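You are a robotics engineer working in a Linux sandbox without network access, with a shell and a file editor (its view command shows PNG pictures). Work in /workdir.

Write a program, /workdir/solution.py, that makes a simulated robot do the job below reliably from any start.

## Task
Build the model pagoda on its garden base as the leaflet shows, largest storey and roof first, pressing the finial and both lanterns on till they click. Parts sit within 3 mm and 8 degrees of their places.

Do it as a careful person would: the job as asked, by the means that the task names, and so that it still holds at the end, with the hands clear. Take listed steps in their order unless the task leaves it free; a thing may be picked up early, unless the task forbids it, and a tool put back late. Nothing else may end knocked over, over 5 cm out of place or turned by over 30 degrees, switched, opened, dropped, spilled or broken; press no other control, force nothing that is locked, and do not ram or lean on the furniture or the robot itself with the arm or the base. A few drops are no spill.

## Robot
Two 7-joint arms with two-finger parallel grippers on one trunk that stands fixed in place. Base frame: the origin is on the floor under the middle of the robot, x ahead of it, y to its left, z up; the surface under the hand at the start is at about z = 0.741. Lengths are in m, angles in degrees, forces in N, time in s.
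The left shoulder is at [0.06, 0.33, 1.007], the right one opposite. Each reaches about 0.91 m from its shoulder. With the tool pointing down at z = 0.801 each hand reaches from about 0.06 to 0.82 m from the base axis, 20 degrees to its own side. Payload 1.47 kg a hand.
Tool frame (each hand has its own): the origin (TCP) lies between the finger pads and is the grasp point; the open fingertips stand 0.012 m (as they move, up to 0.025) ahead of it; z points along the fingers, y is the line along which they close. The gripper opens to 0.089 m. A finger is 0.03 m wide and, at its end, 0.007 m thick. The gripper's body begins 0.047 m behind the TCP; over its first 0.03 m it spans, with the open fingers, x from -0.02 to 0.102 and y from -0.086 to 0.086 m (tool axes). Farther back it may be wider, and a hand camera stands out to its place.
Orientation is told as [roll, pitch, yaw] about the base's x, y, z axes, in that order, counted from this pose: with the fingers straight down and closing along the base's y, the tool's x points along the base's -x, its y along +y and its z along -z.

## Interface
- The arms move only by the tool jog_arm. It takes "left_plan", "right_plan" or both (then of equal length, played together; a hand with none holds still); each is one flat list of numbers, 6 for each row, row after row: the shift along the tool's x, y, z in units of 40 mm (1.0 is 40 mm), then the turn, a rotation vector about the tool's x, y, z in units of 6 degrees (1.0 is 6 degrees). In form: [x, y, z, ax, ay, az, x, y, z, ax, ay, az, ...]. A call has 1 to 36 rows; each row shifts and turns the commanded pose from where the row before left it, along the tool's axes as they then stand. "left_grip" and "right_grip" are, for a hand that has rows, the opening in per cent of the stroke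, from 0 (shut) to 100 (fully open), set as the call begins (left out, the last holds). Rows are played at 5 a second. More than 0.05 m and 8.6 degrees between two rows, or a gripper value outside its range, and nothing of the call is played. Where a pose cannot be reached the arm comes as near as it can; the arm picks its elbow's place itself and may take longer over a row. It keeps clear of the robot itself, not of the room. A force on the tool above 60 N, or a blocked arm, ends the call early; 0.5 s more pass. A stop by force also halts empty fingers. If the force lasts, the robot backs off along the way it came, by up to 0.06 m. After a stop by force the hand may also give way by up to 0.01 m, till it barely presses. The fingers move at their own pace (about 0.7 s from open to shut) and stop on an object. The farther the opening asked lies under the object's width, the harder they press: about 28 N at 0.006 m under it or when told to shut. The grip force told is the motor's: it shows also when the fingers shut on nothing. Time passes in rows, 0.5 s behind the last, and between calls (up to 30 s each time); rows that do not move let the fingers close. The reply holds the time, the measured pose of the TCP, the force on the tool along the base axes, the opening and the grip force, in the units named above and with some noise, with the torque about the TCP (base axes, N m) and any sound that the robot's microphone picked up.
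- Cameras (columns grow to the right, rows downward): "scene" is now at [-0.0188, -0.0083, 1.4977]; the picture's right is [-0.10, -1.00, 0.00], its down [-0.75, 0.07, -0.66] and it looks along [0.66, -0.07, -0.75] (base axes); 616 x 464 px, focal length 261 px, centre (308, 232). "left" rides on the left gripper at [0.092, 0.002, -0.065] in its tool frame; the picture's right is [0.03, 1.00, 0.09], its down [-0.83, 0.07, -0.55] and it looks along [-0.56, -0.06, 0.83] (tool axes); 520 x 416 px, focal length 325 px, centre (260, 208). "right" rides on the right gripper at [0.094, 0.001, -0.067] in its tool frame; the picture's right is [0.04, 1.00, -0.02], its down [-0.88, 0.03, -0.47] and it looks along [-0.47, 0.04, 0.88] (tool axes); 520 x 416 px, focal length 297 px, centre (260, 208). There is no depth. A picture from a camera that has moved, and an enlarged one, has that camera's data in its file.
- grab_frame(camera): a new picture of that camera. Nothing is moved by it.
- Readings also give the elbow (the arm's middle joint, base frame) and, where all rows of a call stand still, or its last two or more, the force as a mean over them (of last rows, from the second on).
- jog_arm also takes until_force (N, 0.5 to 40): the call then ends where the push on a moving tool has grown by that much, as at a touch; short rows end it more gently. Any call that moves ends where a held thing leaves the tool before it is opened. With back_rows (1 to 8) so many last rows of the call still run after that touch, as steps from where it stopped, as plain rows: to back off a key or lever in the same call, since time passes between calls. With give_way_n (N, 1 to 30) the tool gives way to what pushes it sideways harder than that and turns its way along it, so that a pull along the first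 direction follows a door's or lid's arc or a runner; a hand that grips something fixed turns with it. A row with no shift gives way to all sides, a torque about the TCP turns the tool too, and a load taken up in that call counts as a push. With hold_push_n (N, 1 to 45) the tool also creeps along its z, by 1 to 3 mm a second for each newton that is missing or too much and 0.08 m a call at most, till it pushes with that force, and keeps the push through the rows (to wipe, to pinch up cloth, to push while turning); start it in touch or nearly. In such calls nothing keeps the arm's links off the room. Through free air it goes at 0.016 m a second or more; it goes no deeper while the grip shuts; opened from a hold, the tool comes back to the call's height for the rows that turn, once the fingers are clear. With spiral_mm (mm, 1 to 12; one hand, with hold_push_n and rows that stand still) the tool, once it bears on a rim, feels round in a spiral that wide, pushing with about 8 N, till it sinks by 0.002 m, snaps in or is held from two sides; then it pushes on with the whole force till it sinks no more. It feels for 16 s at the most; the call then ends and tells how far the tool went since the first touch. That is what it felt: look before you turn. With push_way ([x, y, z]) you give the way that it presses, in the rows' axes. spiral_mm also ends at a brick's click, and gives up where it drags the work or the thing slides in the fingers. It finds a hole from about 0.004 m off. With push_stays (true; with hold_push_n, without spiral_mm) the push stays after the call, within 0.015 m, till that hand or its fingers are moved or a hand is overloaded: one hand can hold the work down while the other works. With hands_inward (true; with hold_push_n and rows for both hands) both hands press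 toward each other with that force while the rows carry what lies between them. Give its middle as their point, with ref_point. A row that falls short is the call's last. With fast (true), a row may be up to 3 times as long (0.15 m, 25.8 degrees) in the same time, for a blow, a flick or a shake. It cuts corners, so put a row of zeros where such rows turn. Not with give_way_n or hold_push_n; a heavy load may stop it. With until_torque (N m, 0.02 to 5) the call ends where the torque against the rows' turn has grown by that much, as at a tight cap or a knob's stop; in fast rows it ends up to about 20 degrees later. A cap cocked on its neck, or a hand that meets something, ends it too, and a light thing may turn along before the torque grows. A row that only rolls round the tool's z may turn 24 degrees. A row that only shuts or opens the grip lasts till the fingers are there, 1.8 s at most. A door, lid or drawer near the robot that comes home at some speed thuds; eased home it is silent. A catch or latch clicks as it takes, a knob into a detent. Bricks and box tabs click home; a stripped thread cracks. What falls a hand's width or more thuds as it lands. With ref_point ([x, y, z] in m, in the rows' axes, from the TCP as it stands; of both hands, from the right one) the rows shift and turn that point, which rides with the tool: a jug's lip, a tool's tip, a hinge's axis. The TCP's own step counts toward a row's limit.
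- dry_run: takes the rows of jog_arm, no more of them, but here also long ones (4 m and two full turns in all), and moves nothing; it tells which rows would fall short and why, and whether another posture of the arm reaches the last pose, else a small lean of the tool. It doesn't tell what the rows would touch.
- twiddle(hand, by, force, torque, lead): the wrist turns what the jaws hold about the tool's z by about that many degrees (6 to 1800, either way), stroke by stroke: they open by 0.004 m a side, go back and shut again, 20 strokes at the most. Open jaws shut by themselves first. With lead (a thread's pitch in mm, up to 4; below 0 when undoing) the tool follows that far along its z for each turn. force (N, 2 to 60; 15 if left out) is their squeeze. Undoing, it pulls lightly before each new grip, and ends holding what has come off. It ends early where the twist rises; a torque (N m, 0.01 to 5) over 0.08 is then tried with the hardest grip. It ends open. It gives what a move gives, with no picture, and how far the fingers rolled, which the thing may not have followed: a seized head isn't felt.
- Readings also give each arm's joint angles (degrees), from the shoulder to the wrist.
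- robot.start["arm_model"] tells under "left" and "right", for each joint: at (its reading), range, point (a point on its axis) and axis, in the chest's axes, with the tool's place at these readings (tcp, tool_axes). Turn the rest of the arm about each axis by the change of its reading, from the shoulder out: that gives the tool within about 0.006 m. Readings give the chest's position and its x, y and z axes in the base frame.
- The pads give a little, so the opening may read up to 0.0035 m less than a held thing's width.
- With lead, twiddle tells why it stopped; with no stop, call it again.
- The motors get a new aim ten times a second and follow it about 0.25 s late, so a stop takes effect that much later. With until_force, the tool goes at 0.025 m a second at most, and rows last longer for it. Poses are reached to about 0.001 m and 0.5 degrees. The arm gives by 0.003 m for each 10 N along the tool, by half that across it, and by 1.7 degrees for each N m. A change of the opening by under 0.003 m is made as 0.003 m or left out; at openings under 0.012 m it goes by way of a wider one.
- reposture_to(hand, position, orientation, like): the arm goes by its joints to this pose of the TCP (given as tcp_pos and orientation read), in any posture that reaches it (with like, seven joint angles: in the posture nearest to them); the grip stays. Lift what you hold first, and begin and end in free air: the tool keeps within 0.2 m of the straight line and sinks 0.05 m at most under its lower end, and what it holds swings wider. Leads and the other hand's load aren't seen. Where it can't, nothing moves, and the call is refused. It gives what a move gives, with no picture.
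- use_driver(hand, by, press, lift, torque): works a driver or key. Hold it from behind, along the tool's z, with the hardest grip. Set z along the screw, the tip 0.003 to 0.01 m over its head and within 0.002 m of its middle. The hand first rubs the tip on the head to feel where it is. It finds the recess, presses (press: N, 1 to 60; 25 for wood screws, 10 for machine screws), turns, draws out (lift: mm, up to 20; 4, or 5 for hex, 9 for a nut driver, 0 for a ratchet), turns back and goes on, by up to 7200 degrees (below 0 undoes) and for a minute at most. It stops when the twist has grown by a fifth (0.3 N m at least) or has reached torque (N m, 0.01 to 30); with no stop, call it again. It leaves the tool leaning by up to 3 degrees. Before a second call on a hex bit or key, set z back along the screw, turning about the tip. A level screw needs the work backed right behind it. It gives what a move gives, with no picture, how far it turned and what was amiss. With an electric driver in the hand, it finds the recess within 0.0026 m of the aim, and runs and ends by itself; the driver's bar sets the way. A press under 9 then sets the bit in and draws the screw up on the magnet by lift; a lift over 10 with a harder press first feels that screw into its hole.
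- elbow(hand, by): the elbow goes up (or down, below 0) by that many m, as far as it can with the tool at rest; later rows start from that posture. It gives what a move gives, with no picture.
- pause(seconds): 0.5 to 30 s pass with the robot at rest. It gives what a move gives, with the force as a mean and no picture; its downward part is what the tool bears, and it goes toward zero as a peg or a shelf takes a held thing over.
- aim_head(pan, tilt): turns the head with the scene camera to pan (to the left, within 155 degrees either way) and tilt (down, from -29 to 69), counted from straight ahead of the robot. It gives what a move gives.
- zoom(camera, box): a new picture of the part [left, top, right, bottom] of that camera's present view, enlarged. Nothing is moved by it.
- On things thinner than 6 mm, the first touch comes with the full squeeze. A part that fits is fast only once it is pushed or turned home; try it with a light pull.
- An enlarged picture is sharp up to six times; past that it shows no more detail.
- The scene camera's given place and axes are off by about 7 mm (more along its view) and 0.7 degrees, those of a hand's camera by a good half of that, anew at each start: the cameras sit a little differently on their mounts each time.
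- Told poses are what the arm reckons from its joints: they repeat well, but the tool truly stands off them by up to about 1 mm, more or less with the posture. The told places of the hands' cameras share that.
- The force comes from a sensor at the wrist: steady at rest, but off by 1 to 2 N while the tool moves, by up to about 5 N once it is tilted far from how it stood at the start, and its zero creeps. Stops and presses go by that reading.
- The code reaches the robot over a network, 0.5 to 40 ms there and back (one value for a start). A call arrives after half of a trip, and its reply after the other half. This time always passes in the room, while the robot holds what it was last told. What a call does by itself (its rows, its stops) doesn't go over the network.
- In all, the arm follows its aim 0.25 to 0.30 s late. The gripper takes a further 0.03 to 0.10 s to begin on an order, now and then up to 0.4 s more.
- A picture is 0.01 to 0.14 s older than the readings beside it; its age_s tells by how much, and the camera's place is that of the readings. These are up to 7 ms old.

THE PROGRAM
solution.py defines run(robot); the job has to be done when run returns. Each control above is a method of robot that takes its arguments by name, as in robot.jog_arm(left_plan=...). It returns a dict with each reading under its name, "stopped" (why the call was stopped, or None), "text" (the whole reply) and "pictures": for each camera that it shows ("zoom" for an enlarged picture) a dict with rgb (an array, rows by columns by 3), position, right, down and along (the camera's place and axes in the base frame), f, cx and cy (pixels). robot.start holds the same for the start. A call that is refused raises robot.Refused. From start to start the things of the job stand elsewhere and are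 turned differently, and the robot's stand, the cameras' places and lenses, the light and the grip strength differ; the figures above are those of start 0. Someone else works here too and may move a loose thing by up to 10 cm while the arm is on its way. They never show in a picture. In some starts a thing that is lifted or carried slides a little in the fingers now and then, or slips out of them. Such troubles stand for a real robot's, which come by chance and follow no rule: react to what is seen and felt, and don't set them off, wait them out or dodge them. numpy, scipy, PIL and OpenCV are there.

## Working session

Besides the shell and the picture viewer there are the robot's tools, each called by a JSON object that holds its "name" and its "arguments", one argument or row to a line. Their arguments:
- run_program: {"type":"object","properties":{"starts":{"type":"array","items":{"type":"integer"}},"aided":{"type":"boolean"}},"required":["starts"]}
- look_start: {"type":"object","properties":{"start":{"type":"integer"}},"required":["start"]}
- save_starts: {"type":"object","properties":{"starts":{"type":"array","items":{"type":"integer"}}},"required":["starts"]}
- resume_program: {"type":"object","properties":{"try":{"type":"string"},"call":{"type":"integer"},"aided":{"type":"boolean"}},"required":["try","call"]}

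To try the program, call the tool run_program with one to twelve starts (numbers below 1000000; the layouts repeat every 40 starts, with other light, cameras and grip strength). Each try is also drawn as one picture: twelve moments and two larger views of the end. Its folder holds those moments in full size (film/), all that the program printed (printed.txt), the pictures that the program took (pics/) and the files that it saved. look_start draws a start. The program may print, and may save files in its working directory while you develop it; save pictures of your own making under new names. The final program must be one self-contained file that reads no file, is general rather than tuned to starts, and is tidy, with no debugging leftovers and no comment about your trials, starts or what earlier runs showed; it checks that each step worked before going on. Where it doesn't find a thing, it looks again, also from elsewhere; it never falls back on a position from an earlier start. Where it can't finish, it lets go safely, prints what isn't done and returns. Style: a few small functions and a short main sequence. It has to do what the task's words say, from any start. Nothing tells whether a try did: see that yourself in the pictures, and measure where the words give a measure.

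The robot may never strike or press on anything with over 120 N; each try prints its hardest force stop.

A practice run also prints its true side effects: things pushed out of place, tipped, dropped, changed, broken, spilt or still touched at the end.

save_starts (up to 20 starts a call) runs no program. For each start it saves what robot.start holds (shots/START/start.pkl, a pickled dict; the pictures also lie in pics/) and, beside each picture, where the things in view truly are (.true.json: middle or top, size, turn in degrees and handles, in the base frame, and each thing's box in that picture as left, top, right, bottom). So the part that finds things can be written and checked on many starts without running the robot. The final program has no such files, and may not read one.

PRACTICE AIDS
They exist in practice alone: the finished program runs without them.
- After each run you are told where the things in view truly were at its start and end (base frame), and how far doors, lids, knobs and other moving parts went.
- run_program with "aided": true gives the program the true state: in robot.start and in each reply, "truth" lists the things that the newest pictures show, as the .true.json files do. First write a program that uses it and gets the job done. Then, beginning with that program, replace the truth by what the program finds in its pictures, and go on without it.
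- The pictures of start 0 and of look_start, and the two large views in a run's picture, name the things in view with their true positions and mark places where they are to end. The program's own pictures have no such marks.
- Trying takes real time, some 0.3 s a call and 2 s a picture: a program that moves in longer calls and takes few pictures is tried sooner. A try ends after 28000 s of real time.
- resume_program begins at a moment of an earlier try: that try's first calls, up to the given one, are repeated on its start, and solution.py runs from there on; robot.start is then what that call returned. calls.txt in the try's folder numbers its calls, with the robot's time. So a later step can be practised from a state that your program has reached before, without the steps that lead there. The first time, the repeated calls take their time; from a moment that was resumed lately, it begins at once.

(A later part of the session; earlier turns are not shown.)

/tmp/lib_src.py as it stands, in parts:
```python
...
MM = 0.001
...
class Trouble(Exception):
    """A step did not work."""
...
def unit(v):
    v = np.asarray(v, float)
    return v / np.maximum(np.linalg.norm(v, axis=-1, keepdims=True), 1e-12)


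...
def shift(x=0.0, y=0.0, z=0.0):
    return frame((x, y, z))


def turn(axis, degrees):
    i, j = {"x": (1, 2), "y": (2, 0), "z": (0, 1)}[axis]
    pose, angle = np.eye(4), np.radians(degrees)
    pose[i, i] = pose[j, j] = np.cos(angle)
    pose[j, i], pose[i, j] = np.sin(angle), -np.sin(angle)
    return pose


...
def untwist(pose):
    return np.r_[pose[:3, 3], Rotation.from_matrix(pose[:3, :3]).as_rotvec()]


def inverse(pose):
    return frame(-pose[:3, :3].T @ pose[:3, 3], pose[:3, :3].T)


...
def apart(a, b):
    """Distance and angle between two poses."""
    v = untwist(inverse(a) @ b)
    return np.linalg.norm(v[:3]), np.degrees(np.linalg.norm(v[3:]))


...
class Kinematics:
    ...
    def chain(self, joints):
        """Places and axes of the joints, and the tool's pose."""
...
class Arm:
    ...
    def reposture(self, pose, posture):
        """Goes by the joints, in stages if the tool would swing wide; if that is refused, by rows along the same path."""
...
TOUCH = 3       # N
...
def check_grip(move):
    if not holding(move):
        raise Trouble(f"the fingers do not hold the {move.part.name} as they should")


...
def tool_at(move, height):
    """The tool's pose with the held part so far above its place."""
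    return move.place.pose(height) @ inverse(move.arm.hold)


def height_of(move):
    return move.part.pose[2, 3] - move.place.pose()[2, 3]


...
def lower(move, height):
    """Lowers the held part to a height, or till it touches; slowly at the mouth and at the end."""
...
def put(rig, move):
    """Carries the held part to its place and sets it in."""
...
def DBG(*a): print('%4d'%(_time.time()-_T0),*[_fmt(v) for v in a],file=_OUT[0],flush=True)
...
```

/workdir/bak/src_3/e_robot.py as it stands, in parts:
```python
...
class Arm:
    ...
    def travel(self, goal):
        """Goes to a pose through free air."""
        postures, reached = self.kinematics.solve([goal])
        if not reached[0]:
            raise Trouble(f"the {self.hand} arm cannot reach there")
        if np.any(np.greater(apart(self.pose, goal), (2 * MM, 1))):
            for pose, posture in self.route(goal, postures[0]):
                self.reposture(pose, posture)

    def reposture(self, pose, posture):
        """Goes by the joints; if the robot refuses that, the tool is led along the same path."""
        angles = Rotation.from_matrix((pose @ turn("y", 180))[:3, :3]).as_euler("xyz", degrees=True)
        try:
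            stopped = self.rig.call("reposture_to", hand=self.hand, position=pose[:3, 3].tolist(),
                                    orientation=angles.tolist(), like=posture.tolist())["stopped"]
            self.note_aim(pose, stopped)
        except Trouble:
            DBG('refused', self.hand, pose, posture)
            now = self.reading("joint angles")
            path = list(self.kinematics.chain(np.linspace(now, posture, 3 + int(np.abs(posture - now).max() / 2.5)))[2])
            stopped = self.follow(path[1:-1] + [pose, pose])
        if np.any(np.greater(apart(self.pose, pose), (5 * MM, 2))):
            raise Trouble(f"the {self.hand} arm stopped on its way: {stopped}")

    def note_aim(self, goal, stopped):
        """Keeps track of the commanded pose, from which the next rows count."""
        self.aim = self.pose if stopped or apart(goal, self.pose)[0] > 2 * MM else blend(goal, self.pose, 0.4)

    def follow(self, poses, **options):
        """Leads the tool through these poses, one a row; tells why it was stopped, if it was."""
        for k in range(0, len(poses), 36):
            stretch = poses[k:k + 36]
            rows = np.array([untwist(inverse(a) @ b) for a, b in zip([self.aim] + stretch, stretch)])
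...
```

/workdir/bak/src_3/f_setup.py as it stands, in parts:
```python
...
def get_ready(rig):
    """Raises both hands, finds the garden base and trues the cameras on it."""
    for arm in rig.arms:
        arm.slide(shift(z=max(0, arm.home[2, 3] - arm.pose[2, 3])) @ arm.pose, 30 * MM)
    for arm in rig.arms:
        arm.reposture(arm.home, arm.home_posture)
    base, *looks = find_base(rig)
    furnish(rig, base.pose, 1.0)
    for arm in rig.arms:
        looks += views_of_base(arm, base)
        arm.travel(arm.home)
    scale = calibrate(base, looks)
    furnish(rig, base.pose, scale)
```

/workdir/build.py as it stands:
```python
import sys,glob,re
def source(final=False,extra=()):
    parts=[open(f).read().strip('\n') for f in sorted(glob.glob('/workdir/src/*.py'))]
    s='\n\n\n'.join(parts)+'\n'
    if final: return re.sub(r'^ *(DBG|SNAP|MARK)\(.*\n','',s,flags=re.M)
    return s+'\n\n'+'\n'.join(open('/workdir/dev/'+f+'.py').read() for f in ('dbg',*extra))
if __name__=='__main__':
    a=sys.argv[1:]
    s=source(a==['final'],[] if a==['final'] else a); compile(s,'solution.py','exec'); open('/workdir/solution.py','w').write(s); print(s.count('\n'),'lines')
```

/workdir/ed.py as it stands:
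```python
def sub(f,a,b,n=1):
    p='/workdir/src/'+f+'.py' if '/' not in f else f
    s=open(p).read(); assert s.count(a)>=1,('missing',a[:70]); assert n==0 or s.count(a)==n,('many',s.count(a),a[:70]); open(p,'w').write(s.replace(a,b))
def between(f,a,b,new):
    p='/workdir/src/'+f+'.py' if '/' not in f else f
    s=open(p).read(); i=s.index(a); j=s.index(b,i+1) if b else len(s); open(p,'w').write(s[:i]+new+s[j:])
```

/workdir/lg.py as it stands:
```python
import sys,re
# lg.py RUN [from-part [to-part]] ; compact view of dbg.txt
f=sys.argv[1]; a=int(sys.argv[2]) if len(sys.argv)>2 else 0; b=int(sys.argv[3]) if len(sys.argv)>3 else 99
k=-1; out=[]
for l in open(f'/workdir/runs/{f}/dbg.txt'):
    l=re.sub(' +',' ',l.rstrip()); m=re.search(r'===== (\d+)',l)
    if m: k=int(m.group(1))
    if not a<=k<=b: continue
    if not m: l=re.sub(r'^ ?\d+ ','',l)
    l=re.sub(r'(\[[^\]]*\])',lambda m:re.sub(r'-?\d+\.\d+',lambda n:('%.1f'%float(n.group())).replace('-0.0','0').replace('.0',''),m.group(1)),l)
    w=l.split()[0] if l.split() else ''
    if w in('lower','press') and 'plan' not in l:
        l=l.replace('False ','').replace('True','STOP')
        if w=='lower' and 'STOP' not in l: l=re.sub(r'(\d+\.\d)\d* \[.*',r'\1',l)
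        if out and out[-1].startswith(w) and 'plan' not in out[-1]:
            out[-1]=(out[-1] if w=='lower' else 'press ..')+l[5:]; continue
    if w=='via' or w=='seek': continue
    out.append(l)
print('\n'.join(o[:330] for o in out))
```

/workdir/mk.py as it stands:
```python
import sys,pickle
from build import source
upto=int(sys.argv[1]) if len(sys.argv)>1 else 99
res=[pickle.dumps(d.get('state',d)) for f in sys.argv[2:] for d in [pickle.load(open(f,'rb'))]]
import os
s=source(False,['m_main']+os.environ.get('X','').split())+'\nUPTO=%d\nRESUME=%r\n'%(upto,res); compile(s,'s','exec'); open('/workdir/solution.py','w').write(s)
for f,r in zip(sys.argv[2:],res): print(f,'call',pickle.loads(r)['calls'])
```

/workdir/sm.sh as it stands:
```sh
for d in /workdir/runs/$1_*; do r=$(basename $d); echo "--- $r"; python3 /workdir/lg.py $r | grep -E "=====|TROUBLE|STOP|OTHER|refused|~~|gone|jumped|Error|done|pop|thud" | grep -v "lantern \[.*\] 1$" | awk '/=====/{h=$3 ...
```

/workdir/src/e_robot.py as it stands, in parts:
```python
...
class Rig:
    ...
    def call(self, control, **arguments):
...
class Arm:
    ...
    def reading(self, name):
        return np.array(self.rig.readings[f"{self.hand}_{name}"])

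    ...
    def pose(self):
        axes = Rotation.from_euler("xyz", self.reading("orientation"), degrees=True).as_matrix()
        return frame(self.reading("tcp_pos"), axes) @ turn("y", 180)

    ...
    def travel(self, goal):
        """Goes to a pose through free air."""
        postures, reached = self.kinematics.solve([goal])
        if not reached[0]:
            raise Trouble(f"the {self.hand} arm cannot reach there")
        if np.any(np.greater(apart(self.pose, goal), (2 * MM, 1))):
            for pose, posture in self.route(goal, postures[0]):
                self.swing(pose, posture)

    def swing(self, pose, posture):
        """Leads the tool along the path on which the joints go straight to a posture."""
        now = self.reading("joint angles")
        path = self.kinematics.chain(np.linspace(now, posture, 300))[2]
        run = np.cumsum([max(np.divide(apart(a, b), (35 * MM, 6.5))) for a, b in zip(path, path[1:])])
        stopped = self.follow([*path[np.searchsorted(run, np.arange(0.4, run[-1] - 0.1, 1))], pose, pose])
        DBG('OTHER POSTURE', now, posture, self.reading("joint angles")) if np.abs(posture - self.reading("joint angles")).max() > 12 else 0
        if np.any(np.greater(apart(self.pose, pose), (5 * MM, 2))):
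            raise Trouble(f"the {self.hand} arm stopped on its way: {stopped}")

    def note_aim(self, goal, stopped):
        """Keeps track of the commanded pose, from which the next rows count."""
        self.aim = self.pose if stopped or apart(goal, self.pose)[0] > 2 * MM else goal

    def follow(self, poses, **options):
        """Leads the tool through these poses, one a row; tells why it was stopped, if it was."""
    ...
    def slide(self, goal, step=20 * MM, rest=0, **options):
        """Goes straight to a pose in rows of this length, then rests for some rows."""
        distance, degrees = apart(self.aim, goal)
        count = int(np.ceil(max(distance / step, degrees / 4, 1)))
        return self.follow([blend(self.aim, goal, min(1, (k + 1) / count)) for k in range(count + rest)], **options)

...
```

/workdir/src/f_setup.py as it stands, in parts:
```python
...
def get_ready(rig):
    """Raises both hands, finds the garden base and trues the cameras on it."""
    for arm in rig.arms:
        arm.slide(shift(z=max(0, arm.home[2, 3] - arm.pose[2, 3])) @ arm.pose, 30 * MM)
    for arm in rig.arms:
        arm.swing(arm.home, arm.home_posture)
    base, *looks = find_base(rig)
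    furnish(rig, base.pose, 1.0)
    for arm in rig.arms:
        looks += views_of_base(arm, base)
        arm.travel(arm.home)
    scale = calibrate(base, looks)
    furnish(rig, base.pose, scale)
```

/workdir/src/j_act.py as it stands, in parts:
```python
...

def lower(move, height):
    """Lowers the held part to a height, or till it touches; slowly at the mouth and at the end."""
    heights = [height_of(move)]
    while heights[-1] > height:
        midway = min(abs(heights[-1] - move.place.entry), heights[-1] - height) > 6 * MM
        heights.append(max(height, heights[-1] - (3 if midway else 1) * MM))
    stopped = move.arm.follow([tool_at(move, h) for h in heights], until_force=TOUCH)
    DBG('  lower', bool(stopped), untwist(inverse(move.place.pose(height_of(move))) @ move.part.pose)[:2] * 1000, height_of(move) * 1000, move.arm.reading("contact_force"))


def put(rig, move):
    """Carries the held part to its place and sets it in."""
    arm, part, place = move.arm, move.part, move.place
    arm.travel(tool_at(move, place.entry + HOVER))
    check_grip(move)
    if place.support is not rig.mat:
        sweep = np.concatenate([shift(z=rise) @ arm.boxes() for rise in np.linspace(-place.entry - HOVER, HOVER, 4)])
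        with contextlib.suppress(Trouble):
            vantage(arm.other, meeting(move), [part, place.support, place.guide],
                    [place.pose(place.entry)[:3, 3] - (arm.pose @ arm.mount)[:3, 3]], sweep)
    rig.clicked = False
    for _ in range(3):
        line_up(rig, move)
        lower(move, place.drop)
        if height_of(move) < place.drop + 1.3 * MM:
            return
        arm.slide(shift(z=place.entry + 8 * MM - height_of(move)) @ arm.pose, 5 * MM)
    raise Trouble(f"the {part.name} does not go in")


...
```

```bash
cd /workdir && cut -c1-220 runs/026_start3/dbg.txt; cat runs/026_start3/printed.txt | tail -3;  python3 lg.py 026_start10 | grep -v OTHER | cut -c1-150 | tail -16; grep -c OTHER runs/026_start10/dbg.txt; grep ===== runs/026_start10/dbg.txt
```

```text
   6 OTHER POSTURE [99.80 -39.10 -67.40 98.10 -35.90 97.40 -147.30] [-13.12 -32.21 0.01 123.31 0.01 88.90 -13.11] [26.80 -37.60 -26.20 122.70 -15.70 92.10 4.70]
  21 OTHER POSTURE [26.80 -37.50 -26.20 122.60 -15.70 92.00 4.70] [13.96 11.59 4.59 124.42 24.37 31.28 -141.74] [60.50 16.10 -43.70 122.90 42.20 37.20 -153.50]
  23 base left <559.7 133.3 871.6 y-141.2 t160.0> [60.50 16.10 -43.70 122.90 42.20 37.20 -153.50] 0.481 <613.3 132.1 762.3 y5.6 t0.2>
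  31 OTHER POSTURE [60.50 16.10 -43.70 122.90 42.20 37.20 -153.50] [28.37 5.40 -4.01 126.29 -23.17 35.87 141.26] [104.10 57.80 -91.90 122.60 59.70 54.80 85.10]
  39    ~~ 13 jog_arm stone stair [  7. -18.   0.] 1
  39 OTHER POSTURE [104.10 57.80 -91.90 122.60 59.70 54.80 85.10] [28.09 9.71 -4.43 128.13 -26.31 30.00 144.76] [102.40 59.20 -86.30 124.10 64.10 50.50 83.50]
  41 base left <546.2 146.2 864.5 y100.0 t160.0> [102.40 59.20 -86.30 124.10 64.10 50.50 83.50] 0.415 <621.4 112.7 757.2 y6.5 t0.1>
  44 OTHER POSTURE [102.40 59.20 -86.30 124.10 64.10 50.50 83.50] [89.20 -24.37 -71.99 128.07 -46.23 51.29 142.00] [101.40 51.10 -104.40 127.40 53.70 57.00 71.70]
  54    !! 17 jog_arm [] stopped in row 15 (left hand): the force on the tool passed its limit at 60 N (the readings are from after the stop); the commanded pose is now the measured one
  54    ~~ 17 jog_arm pagoda roof [ 8. -4. -1.] 1
  54 OTHER POSTURE [101.40 51.10 -104.40 127.40 53.70 57.00 71.70] [27.56 16.28 -0.19 161.34 6.94 -57.64 -40.27] [77.50 43.20 -63.20 141.20 53.00 10.30 -0.50]
  54 ENDED
  80 done 45.000
move left lantern right 1.458 tool <-22.4 0.0 27.2 y0.0 t110.0> to <607.6 19.9 770.1 y2.5 t0.0>
hover 0.502 <643.1 -285.1 765.0 y1.9 t85.8> <666.8 -283.1 826.7 y2.1 t164.2>
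down [-1 -1.1 0.1 -1 2.5 -3.7]
gripped 20.203 20.200 19.8000 [0 -0.1 0.4]
watch 0.492 off [-1.6 0.9 25.6 -2.2 -0.7 1.9] moved [-0.8 -0.5 -0.6 0.8 0.9 -2.5] support 0.583
watch 0.444 off [-0.8 1 5.4 -0.2 0.2 0.2] moved [0 -0.1 0.1 -0.1 -0.1 -0.1] support 0.536
lower STOP [-0.5 0.8] 5.363 [0.6 -0.1 1.4]
watch 0.468 off [-0.3 0.9 8 -0.2 0.2 -0.1] moved [0.2 -0.1 -0.2 -0.2 0 0.1] support 0.534
watch 0.464 off [0.6 0.1 4.8 0.2 -0.3 -0.1] moved [-0.1 -0.1 0.2 0.1 0 0] support 0.517
lower STOP [0.6 0.3] 5.200 [-0.1 0.1 0.7]
watch 0.463 off [1.3 0.4 8.1 0.3 -0.2 -0.2] moved [0.2 -0.1 0.1 -0.1 -0.1 0] support 0.531
watch 0.451 off [-0.1 -0.1 5.3 -0.1 0 0] moved [-0.1 -0.1 -0.4 -0.1 0 0] support 0.509
lower STOP [0.4 0.2] 5.433 [-0.2 0.3 0.7]
TROUBLE the left lantern does not go in
ENDED
done 296.700
24
 225 ===== 0 left lantern call 108 t 169.100
```

```bash
cd /workdir && cat > /tmp/x.py <<'E'
import glob,numpy as np
R=[]
for f in glob.glob('/workdir/runs/02[1-5]*/moves.txt'):
    T={int(l.split()[0]):float(l.split()[1]) for l in open(f.replace('moves','calls')) if l[0].isdigit()}
    for l in open(f):
        n,h,r=l.split(' ',2); q0,like,q,_=eval(r); n=int(n); R.append((np.abs(np.subtract(q,like)).max(),f[14:-10],n,h,np.array(q0),np.array(like),np.array(q),T.get(n,0)-T.get(n-1,0)))
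d=np.array([r[0] for r in R]); j6=np.array([r[5][5] for r in R]); s6=np.array([r[4][5] for r in R]); L=np.array([np.abs(r[5]-r[4]).max() for r in R])
print(len(R),np.histogram(d,[0,.3,1,2,3,4,6,9,12,20,40,400])[0])
for nm,m in (('j6<-20',j6<-20),('|j6|<20',abs(j6)<20),('j6>20',j6>20),('short',L<25),('mid',(L>=25)&(L<60)),('long',L>=60),('neg&short',(j6<-20)&(L<40)),('neg&long',(j6<-20)&(L>=40))): print(nm,np.histogram(d[m],[0,.3,1,2,3,4,6,9,12,20,40,400])[0])
seen=set()
for r in sorted(R,key=lambda r:-r[0])[:34]:
    k=tuple((r[5]/5).round())
    if k in seen: continue
    seen.add(k); print(r[1],r[2],r[3][0],*[' '.join('%d'%v for v in x)+' |' for x in r[4:7]],round(r[7],1))
E
python3 /tmp/x.py
```

```text
1448 [182 609 369 141  58  37  27   5   6   8   6]
j6<-20 [31 92 91 26 20  6  6  1  1  8  6]
|j6|<20 [ 5 52 50 25 18 16 10  1  0  0  0]
j6>20 [146 464 228  90  20  15  11   3   5   0   0]
short [120 166  93  37   4   1   1   0   0   0   0]
mid [ 32 174 122  45  24  14   9   3   5   0   0]
long [ 30 269 154  59  30  22  17   2   1   8   6]
neg&short [25 61 47  9  6  0  0  0  0  0  0]
neg&long [ 6 31 44 17 14  6  6  1  1  8  6]
025_start10 368 l -4 9 -5 121 -33 3 -28 | 4 50 -11 119 -63 -82 -46 | -74 91 77 140 11 -8 -171 | 4.3
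024_start3 397 r 15 0 8 131 25 6 -11 | 51 30 8 140 50 -77 -10 | -50 -73 103 153 18 -33 66 | 2.7
025_start3 623 r 3 -14 -2 138 -13 14 -1 | 22 2 -7 154 -28 -58 11 | 122 -66 -75 155 24 -55 -78 | 1.7
025_start38 512 r 0 -19 -6 144 -19 13 29 | 10 -6 -12 167 -37 -63 70 | 91 -58 -69 171 14 -50 -2 | 2.6
025_start3 529 r 2 -10 0 138 -11 11 -3 | 23 10 -6 154 -25 -66 7 | 84 37 -76 150 -29 -80 41 | 2.3
024_start3 456 r 1 -6 0 138 -11 6 -4 | 23 19 -6 153 -23 -73 5 | -28 27 49 155 -18 -67 -18 | 2.9
022_start10 600 r -12 -32 0 123 0 88 -13 | 13 23 -6 144 -19 -69 66 | 42 30 -39 142 -21 -73 81 | 1.6
025_start38 554 l -4 -18 -5 144 -21 11 0 | 4 -4 -12 164 -42 -64 13 | -28 -4 20 164 -43 -65 14 | 2.3
022_start10 453 l -14 -47 -2 125 -1 102 -16 | 39 32 8 137 48 -76 -10 | 9 41 40 134 42 -89 -25 | 1.5
025_start3 483 r 4 -8 -1 139 -10 8 -34 | 24 13 -6 154 -23 -69 -53 | 51 17 -35 153 -25 -72 -45 | 2.2
022_start10 554 l -12 -32 0 123 0 88 -12 | 11 17 -7 149 -26 -69 -52 | 34 20 -31 149 -26 -72 -44 | 1.5
021_start9 233 l -12 -32 0 123 0 88 -12 | 60 49 0 122 8 -72 -61 | 81 52 -23 123 9 -70 -42 | 1.3
025_start3 668 r 5 -17 -3 138 -14 16 -30 | 24 -2 -8 153 -29 -53 -46 | 3 -2 12 153 -29 -54 -45 | 1.5
022_start38 391 l -5 -4 -7 141 28 41 -96 | 20 0 -6 144 -20 54 -1 | 5 1 9 144 -20 54 -1 | 2.6
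025_start38 670 l 7 11 -4 105 -21 57 21 | -24 -1 0 110 17 57 5 | -9 -1 -14 110 16 57 6 | 1.9
025_start38 16 l 34 15 1 126 1 7 -78 | 37 0 0 163 6 -43 -42 | 23 -1 13 163 6 -42 -41 | 1.7
022_start38 48 r 47 -12 3 161 29 -30 -56 | 22 -2 4 143 55 12 -71 | 32 -2 -5 143 54 12 -70 | 1.6
025_start38 328 l 19 -6 0 152 -13 45 6 | 47 -4 -5 147 -64 71 81 | 36 -4 5 147 -63 71 81 | 2.2
022_start3 95 r 14 16 0 125 0 18 0 | 14 0 0 160 0 -40 -59 | 25 0 -10 160 0 -40 -59 | 2.1
025_start3 692 l 18 23 1 78 0 78 25 | 1 -2 5 130 -8 33 19 | 11 -2 -4 130 -8 33 20 | 1.4
022_start38 386 l 29 -10 3 165 1 -34 -60 | -14 1 2 142 34 35 -102 | -5 1 -6 142 34 35 -102 | 2.1
022_start3 395 r -12 -32 0 123 0 88 -12 | 58 -32 -26 167 4 -17 -80 | 56 -32 -27 167 -3 -17 -73 | 3.2
025_start3 182 r -12 -32 0 123 0 88 -12 | 25 5 5 129 64 26 -34 | 16 5 14 129 63 26 -33 | 3.1
022_start3 17 l 28 5 -4 126 -23 36 141 | 28 5 0 163 8 -48 -42 | 35 5 -7 163 6 -48 -40 | 4.3
024_start3 367 l 9 10 7 131 25 24 -57 | 39 0 11 157 39 -40 -16 | 31 -1 18 157 39 -40 -16 | 2.3
022_start10 212 l -12 -32 0 123 0 89 -12 | 55 -33 -32 166 3 -16 -82 | 53 -32 -32 166 -3 -16 -76 | 1.5
025_start38 385 l -12 -32 0 123 0 88 -12 | 35 -47 -19 164 13 1 -90 | 36 -47 -22 165 6 1 -85 | 2.9
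025_start38 291 r 38 9 -2 131 -30 58 35 | 14 3 0 128 0 47 -15 | 21 3 -7 128 0 47 -16 | 1.7
```

```bash
cd /workdir && python3 - <<'E'
from ed import *
between('e_robot',"    def swing(self","    def note_aim",'''    def reposture(self, pose, posture):
        """Goes by the joints, in stages short enough to leave the robot no other posture or path to choose."""
        now = self.reading("joint angles")
        postures = np.linspace(now, posture, 3 + int(np.abs(posture - now).max() / 2.5))
        path = self.kinematics.chain(postures)[2]
        way = path[:, :3, 3] - path[0, :3, 3]
        swing, sag = np.linalg.norm(np.cross(way, unit(way[-1])), axis=1).max(), min(0, way[-1, 2]) - way[:, 2].min()
        if swing > 0.16 or sag > 0.03 or np.abs(posture - now).max() > (100 if posture[5] > -40 else 38):
            self.reposture(path[len(path) // 2], postures[len(path) // 2])
            return self.reposture(pose, posture)
        angles = Rotation.from_matrix((pose @ turn("y", 180.001))[:3, :3]).as_euler("xyz", degrees=True)
        try:
            stopped = self.rig.call("reposture_to", hand=self.hand, position=pose[:3, 3].tolist(),
                                    orientation=angles.tolist(), like=posture.tolist())["stopped"]
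            self.note_aim(pose, stopped)
        except Trouble:
            DBG('refused', self.hand, pose, now, posture, __import__('sys').exc_info()[1])
            stopped = self.follow([*path[1:-1], pose, pose])
        DBG('OTHER POSTURE', now, posture, self.reading("joint angles")) if np.abs(posture - self.reading("joint angles")).max() > 17 else 0
        if np.any(np.greater(apart(self.pose, pose), (5 * MM, 2))) or np.abs(posture - self.reading("joint angles")).max() > 36:
            raise Trouble(f"the {self.hand} arm did not get where it should: {stopped}")

''')
sub('e_robot',"self.swing(pose","self.reposture(pose")
sub('f_setup',"arm.swing(arm.home","arm.reposture(arm.home")
between('j_act',"def lower(","def put(",'''def lower(move):
    """Lowers the held part into its place, slowly at the mouth and at the end; where it catches, tries a hair aside."""
    arm, place = move.arm, move.place
    for aside in (shift(), shift(0.5 * MM), shift(-0.25 * MM, 0.45 * MM), shift(-0.25 * MM, -0.45 * MM)):
        heights = [height_of(move)]
        while heights[-1] > place.drop:
            midway = min(abs(heights[-1] - place.entry), heights[-1] - place.drop) > 6 * MM
            heights.append(max(place.drop, heights[-1] - (3 if midway else 1) * MM))
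        stopped = arm.follow([aside @ tool_at(move, height) for height in heights], until_force=1.3 * TOUCH)
        DBG('  lower', bool(stopped), untwist(inverse(place.pose(height_of(move))) @ move.part.pose)[:2] * 1000, height_of(move) * 1000, arm.reading("contact_force"))
        check_grip(move)
        if height_of(move) < place.drop + 1.3 * MM:
            return True
        arm.slide(shift(z=3 * MM) @ arm.pose)
    return False


''')
sub('j_act',"""        lower(move, place.drop)
        if height_of(move) < place.drop + 1.3 * MM:
""","""        if lower(move):
""")
E
python3 mk.py
```

```text
(no output)
```

{"name": "run_program", "arguments": {
  "starts": [3,10],
  "aided": true
}}

```text
start 3: the program ran to its end; ended at 423 s after 450 calls; force stops 0; side effects: none; picture: runs/027_start3/film.png
truly, at the start (base frame, m): pagoda storey middle [0.508, -0.098, 0.776], turned -3.0 degrees; pagoda roof middle [0.49, 0.447, 0.767], turned 104.0 degrees; pagoda storey middle [0.515, 0.003, 0.773], turned -120.0 degrees; pagoda roof middle [0.618, 0.272, 0.767], turned 106.0 degrees; pagoda storey middle [0.547, -0.254, 0.773], turned -104.0 degrees; pagoda roof middle [0.481, 0.315, 0.767], turned -85.0 degrees; pagoda storey middle [0.536, -0.158, 0.773], turned -156.0 degrees; pagoda roof middle [0.608, 0.394, 0.767], turned -37.0 degrees; pagoda storey middle [0.581, 0.014, 0.773], turned 171.0 degrees; pagoda roof middle [0.579, 0.527, 0.767], turned -44.0 degrees; heart pillar middle [0.69, -0.288, 0.892], turned -36.0 degrees; spire block middle [0.597, -0.055, 0.762], turned -113.0 degrees; ringed spire middle [0.464, 0.063, 0.776], turned 13.0 degrees; stone stair middle [0.653, 0.04, 0.763], turned -170.0 degrees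; spire finial middle [0.649, -0.264, 0.763], turned -128.0 degrees; stone lantern middle [0.692, -0.096, 0.766], turned 63.0 degrees
truly, at the end (base frame, m): pagoda storey middle [0.508, -0.098, 0.776], turned -3.0 degrees; pagoda roof middle [0.49, 0.447, 0.767], turned 104.0 degrees; pagoda storey middle [0.515, 0.003, 0.773], turned -120.0 degrees; pagoda roof middle [0.618, 0.272, 0.767], turned 106.0 degrees; pagoda storey middle [0.547, -0.254, 0.773], turned -104.0 degrees; pagoda roof middle [0.481, 0.315, 0.767], turned -85.0 degrees; pagoda storey middle [0.536, -0.158, 0.773], turned -156.0 degrees; pagoda roof middle [0.608, 0.394, 0.767], turned -37.0 degrees; pagoda storey middle [0.581, 0.014, 0.773], turned 171.0 degrees; pagoda roof middle [0.579, 0.527, 0.767], turned -44.0 degrees; heart pillar middle [0.691, -0.288, 0.892], turned -36.0 degrees; ringed spire middle [0.464, 0.063, 0.776], turned 13.0 degrees; spire finial middle [0.649, -0.264, 0.763], turned -128.0 degrees; stone lantern middle [0.526, 0.172, 0.789], turned 31.0 degrees; stone lantern middle [0.653, -0.172, 0.766], turned -164.0 degrees; bunch of keys middle [0.48, 0.65, 0.752], turned 2.0 degrees

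start 10: the program ran to its end; ended at 1025 s after 871 calls; force stops 0; side effects: pg pillar is still touched; picture: runs/027_start10/film.png
truly, at the start (base frame, m): pagoda storey middle [0.576, -0.215, 0.776], turned 110.0 degrees; pagoda roof middle [0.695, 0.243, 0.767], turned -173.0 degrees; pagoda storey middle [0.607, -0.401, 0.773], turned 22.0 degrees; pagoda roof middle [0.697, 0.114, 0.767], turned -89.0 degrees; pagoda storey middle [0.597, -0.141, 0.773], turned -40.0 degrees; pagoda roof middle [0.575, 0.263, 0.767], turned -96.0 degrees; pagoda storey middle [0.583, -0.299, 0.773], turned 17.0 degrees; pagoda roof middle [0.579, 0.151, 0.767], turned 156.0 degrees; pagoda storey middle [0.649, -0.159, 0.773], turned -100.0 degrees; pagoda roof middle [0.735, 0.355, 0.767], turned -99.0 degrees; heart pillar middle [0.743, -0.41, 0.889], turned 60.0 degrees; spire block middle [0.684, -0.208, 0.763], turned -168.0 degrees; ringed spire middle [0.531, -0.19, 0.769], turned -77.0 degrees; stone stair middle [0.671, -0.402, 0.764], turned -172.0 degrees; stone lantern middle [0.738, -0.265, 0.776], turned -146.0 degrees; stone lantern middle [0.714, -0.374, 0.766], turned -103.0 degrees
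truly, at the end (base frame, m): pagoda roof middle [0.692, -0.026, 0.825], turned -177.0 degrees; pagoda roof middle [0.692, -0.025, 0.862], turned -87.0 degrees; pagoda roof middle [0.691, -0.026, 0.899], turned -87.0 degrees; pagoda storey middle [0.692, -0.026, 0.916], turned 3.0 degrees; pagoda roof middle [0.692, -0.026, 0.936], turned 93.0 degrees; pagoda storey middle [0.692, -0.026, 0.953], turned -86.0 degrees; pagoda roof middle [0.692, -0.025, 0.973], turned -87.0 degrees; heart pillar middle [0.692, -0.027, 1.1], turned 109.0 degrees; spire block middle [0.684, -0.208, 0.763], turned -168.0 degrees; stone lantern middle [0.608, 0.02, 0.789], turned -152.0 degrees; garden base middle [0.67, -0.026, 0.771], turned -88.0 degrees; green craft board middle [0.651, -0.026, 0.768], turned -88.0 degrees; calculator plus button middle [0.808, 0.089, 0.765], slid to -0.0 (shut 0.0, open 0.002); calculator equals button middle [0.814, 0.115, 0.765], slid to -0.0 (shut 0.0, open 0.002); calculator minus button middle [0.833, 0.084, 0.765], slid to -0.0 (shut 0.0, open 0.002); calculator zero button middle [0.82, 0.142, 0.765], slid to -0.0 (shut 0.0, open 0.002)
truly, parts that move: calculator plus button slides from 0 (shut) to 2 (open) mm: -0 at the start, -0 to -0 on the way, -0 at the end; calculator equals button slides from 0 (shut) to 2 (open) mm: -0 at the start, -0 to -0 on the way, -0 at the end; calculator minus button slides from 0 (shut) to 2 (open) mm: -0 at the start, -0 to -0 on the way, -0 at the end; calculator zero button slides from 0 (shut) to 2 (open) mm: -0 at the start, -0 to -0 on the way, -0 at the end
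```

```bash
cd /workdir; sh sm.sh 027
```

```text
--- 027_start10
[8 roof 3] OTHER POSTURE [7.2 -2.2 -11.1 146.2 -21 -26.1 48.4] [6.2 7.8 -8.2 153.5 -30.9 -64 70.7] [46.1 11.8 -50 152.5 -32.9 -67.4 78.6]
[13 pillar call] lower STOP [2.5 -0.9] 5.921 [0.5 0.4 0.9] STOP [0.8 -0.6] 5.978 [0.4 0.4 1.1] STOP [-1 -0.3] 6.032 [0.7 0.7 1.1] STOP [-1.5
TROUBLE the pillar cannot be lined up with its place
done 1025.000
--- 027_start3
[1 right lantern] done 422.700
```

```bash
cd /workdir && ls && wc -l src/*.py && ls runs | tail -20
```

```text
bak
build.py
data
dev
ed.py
lg.py
mk.py
mont.py
pics
runs
shots
sm.sh
solution.py
src
start0
tab.py
tab2.py
  160 src/a_geometry.py
  168 src/b_shapes.py
  187 src/c_vision.py
   99 src/c_vmatch.py
   94 src/d_kinematics.py
  240 src/e_robot.py
  139 src/f_setup.py
  123 src/g_survey.py
   77 src/h_look.py
  169 src/i_plan.py
  221 src/j_act.py
 1677 total
019_start3
019_start38
019_start9
020_start9
021_start9
022_start10
022_start3
022_start31
022_start38
023_start10
024_start10
024_start3
024_start38
025_start10
025_start3
025_start38
026_start10
026_start3
027_start10
027_start3
```

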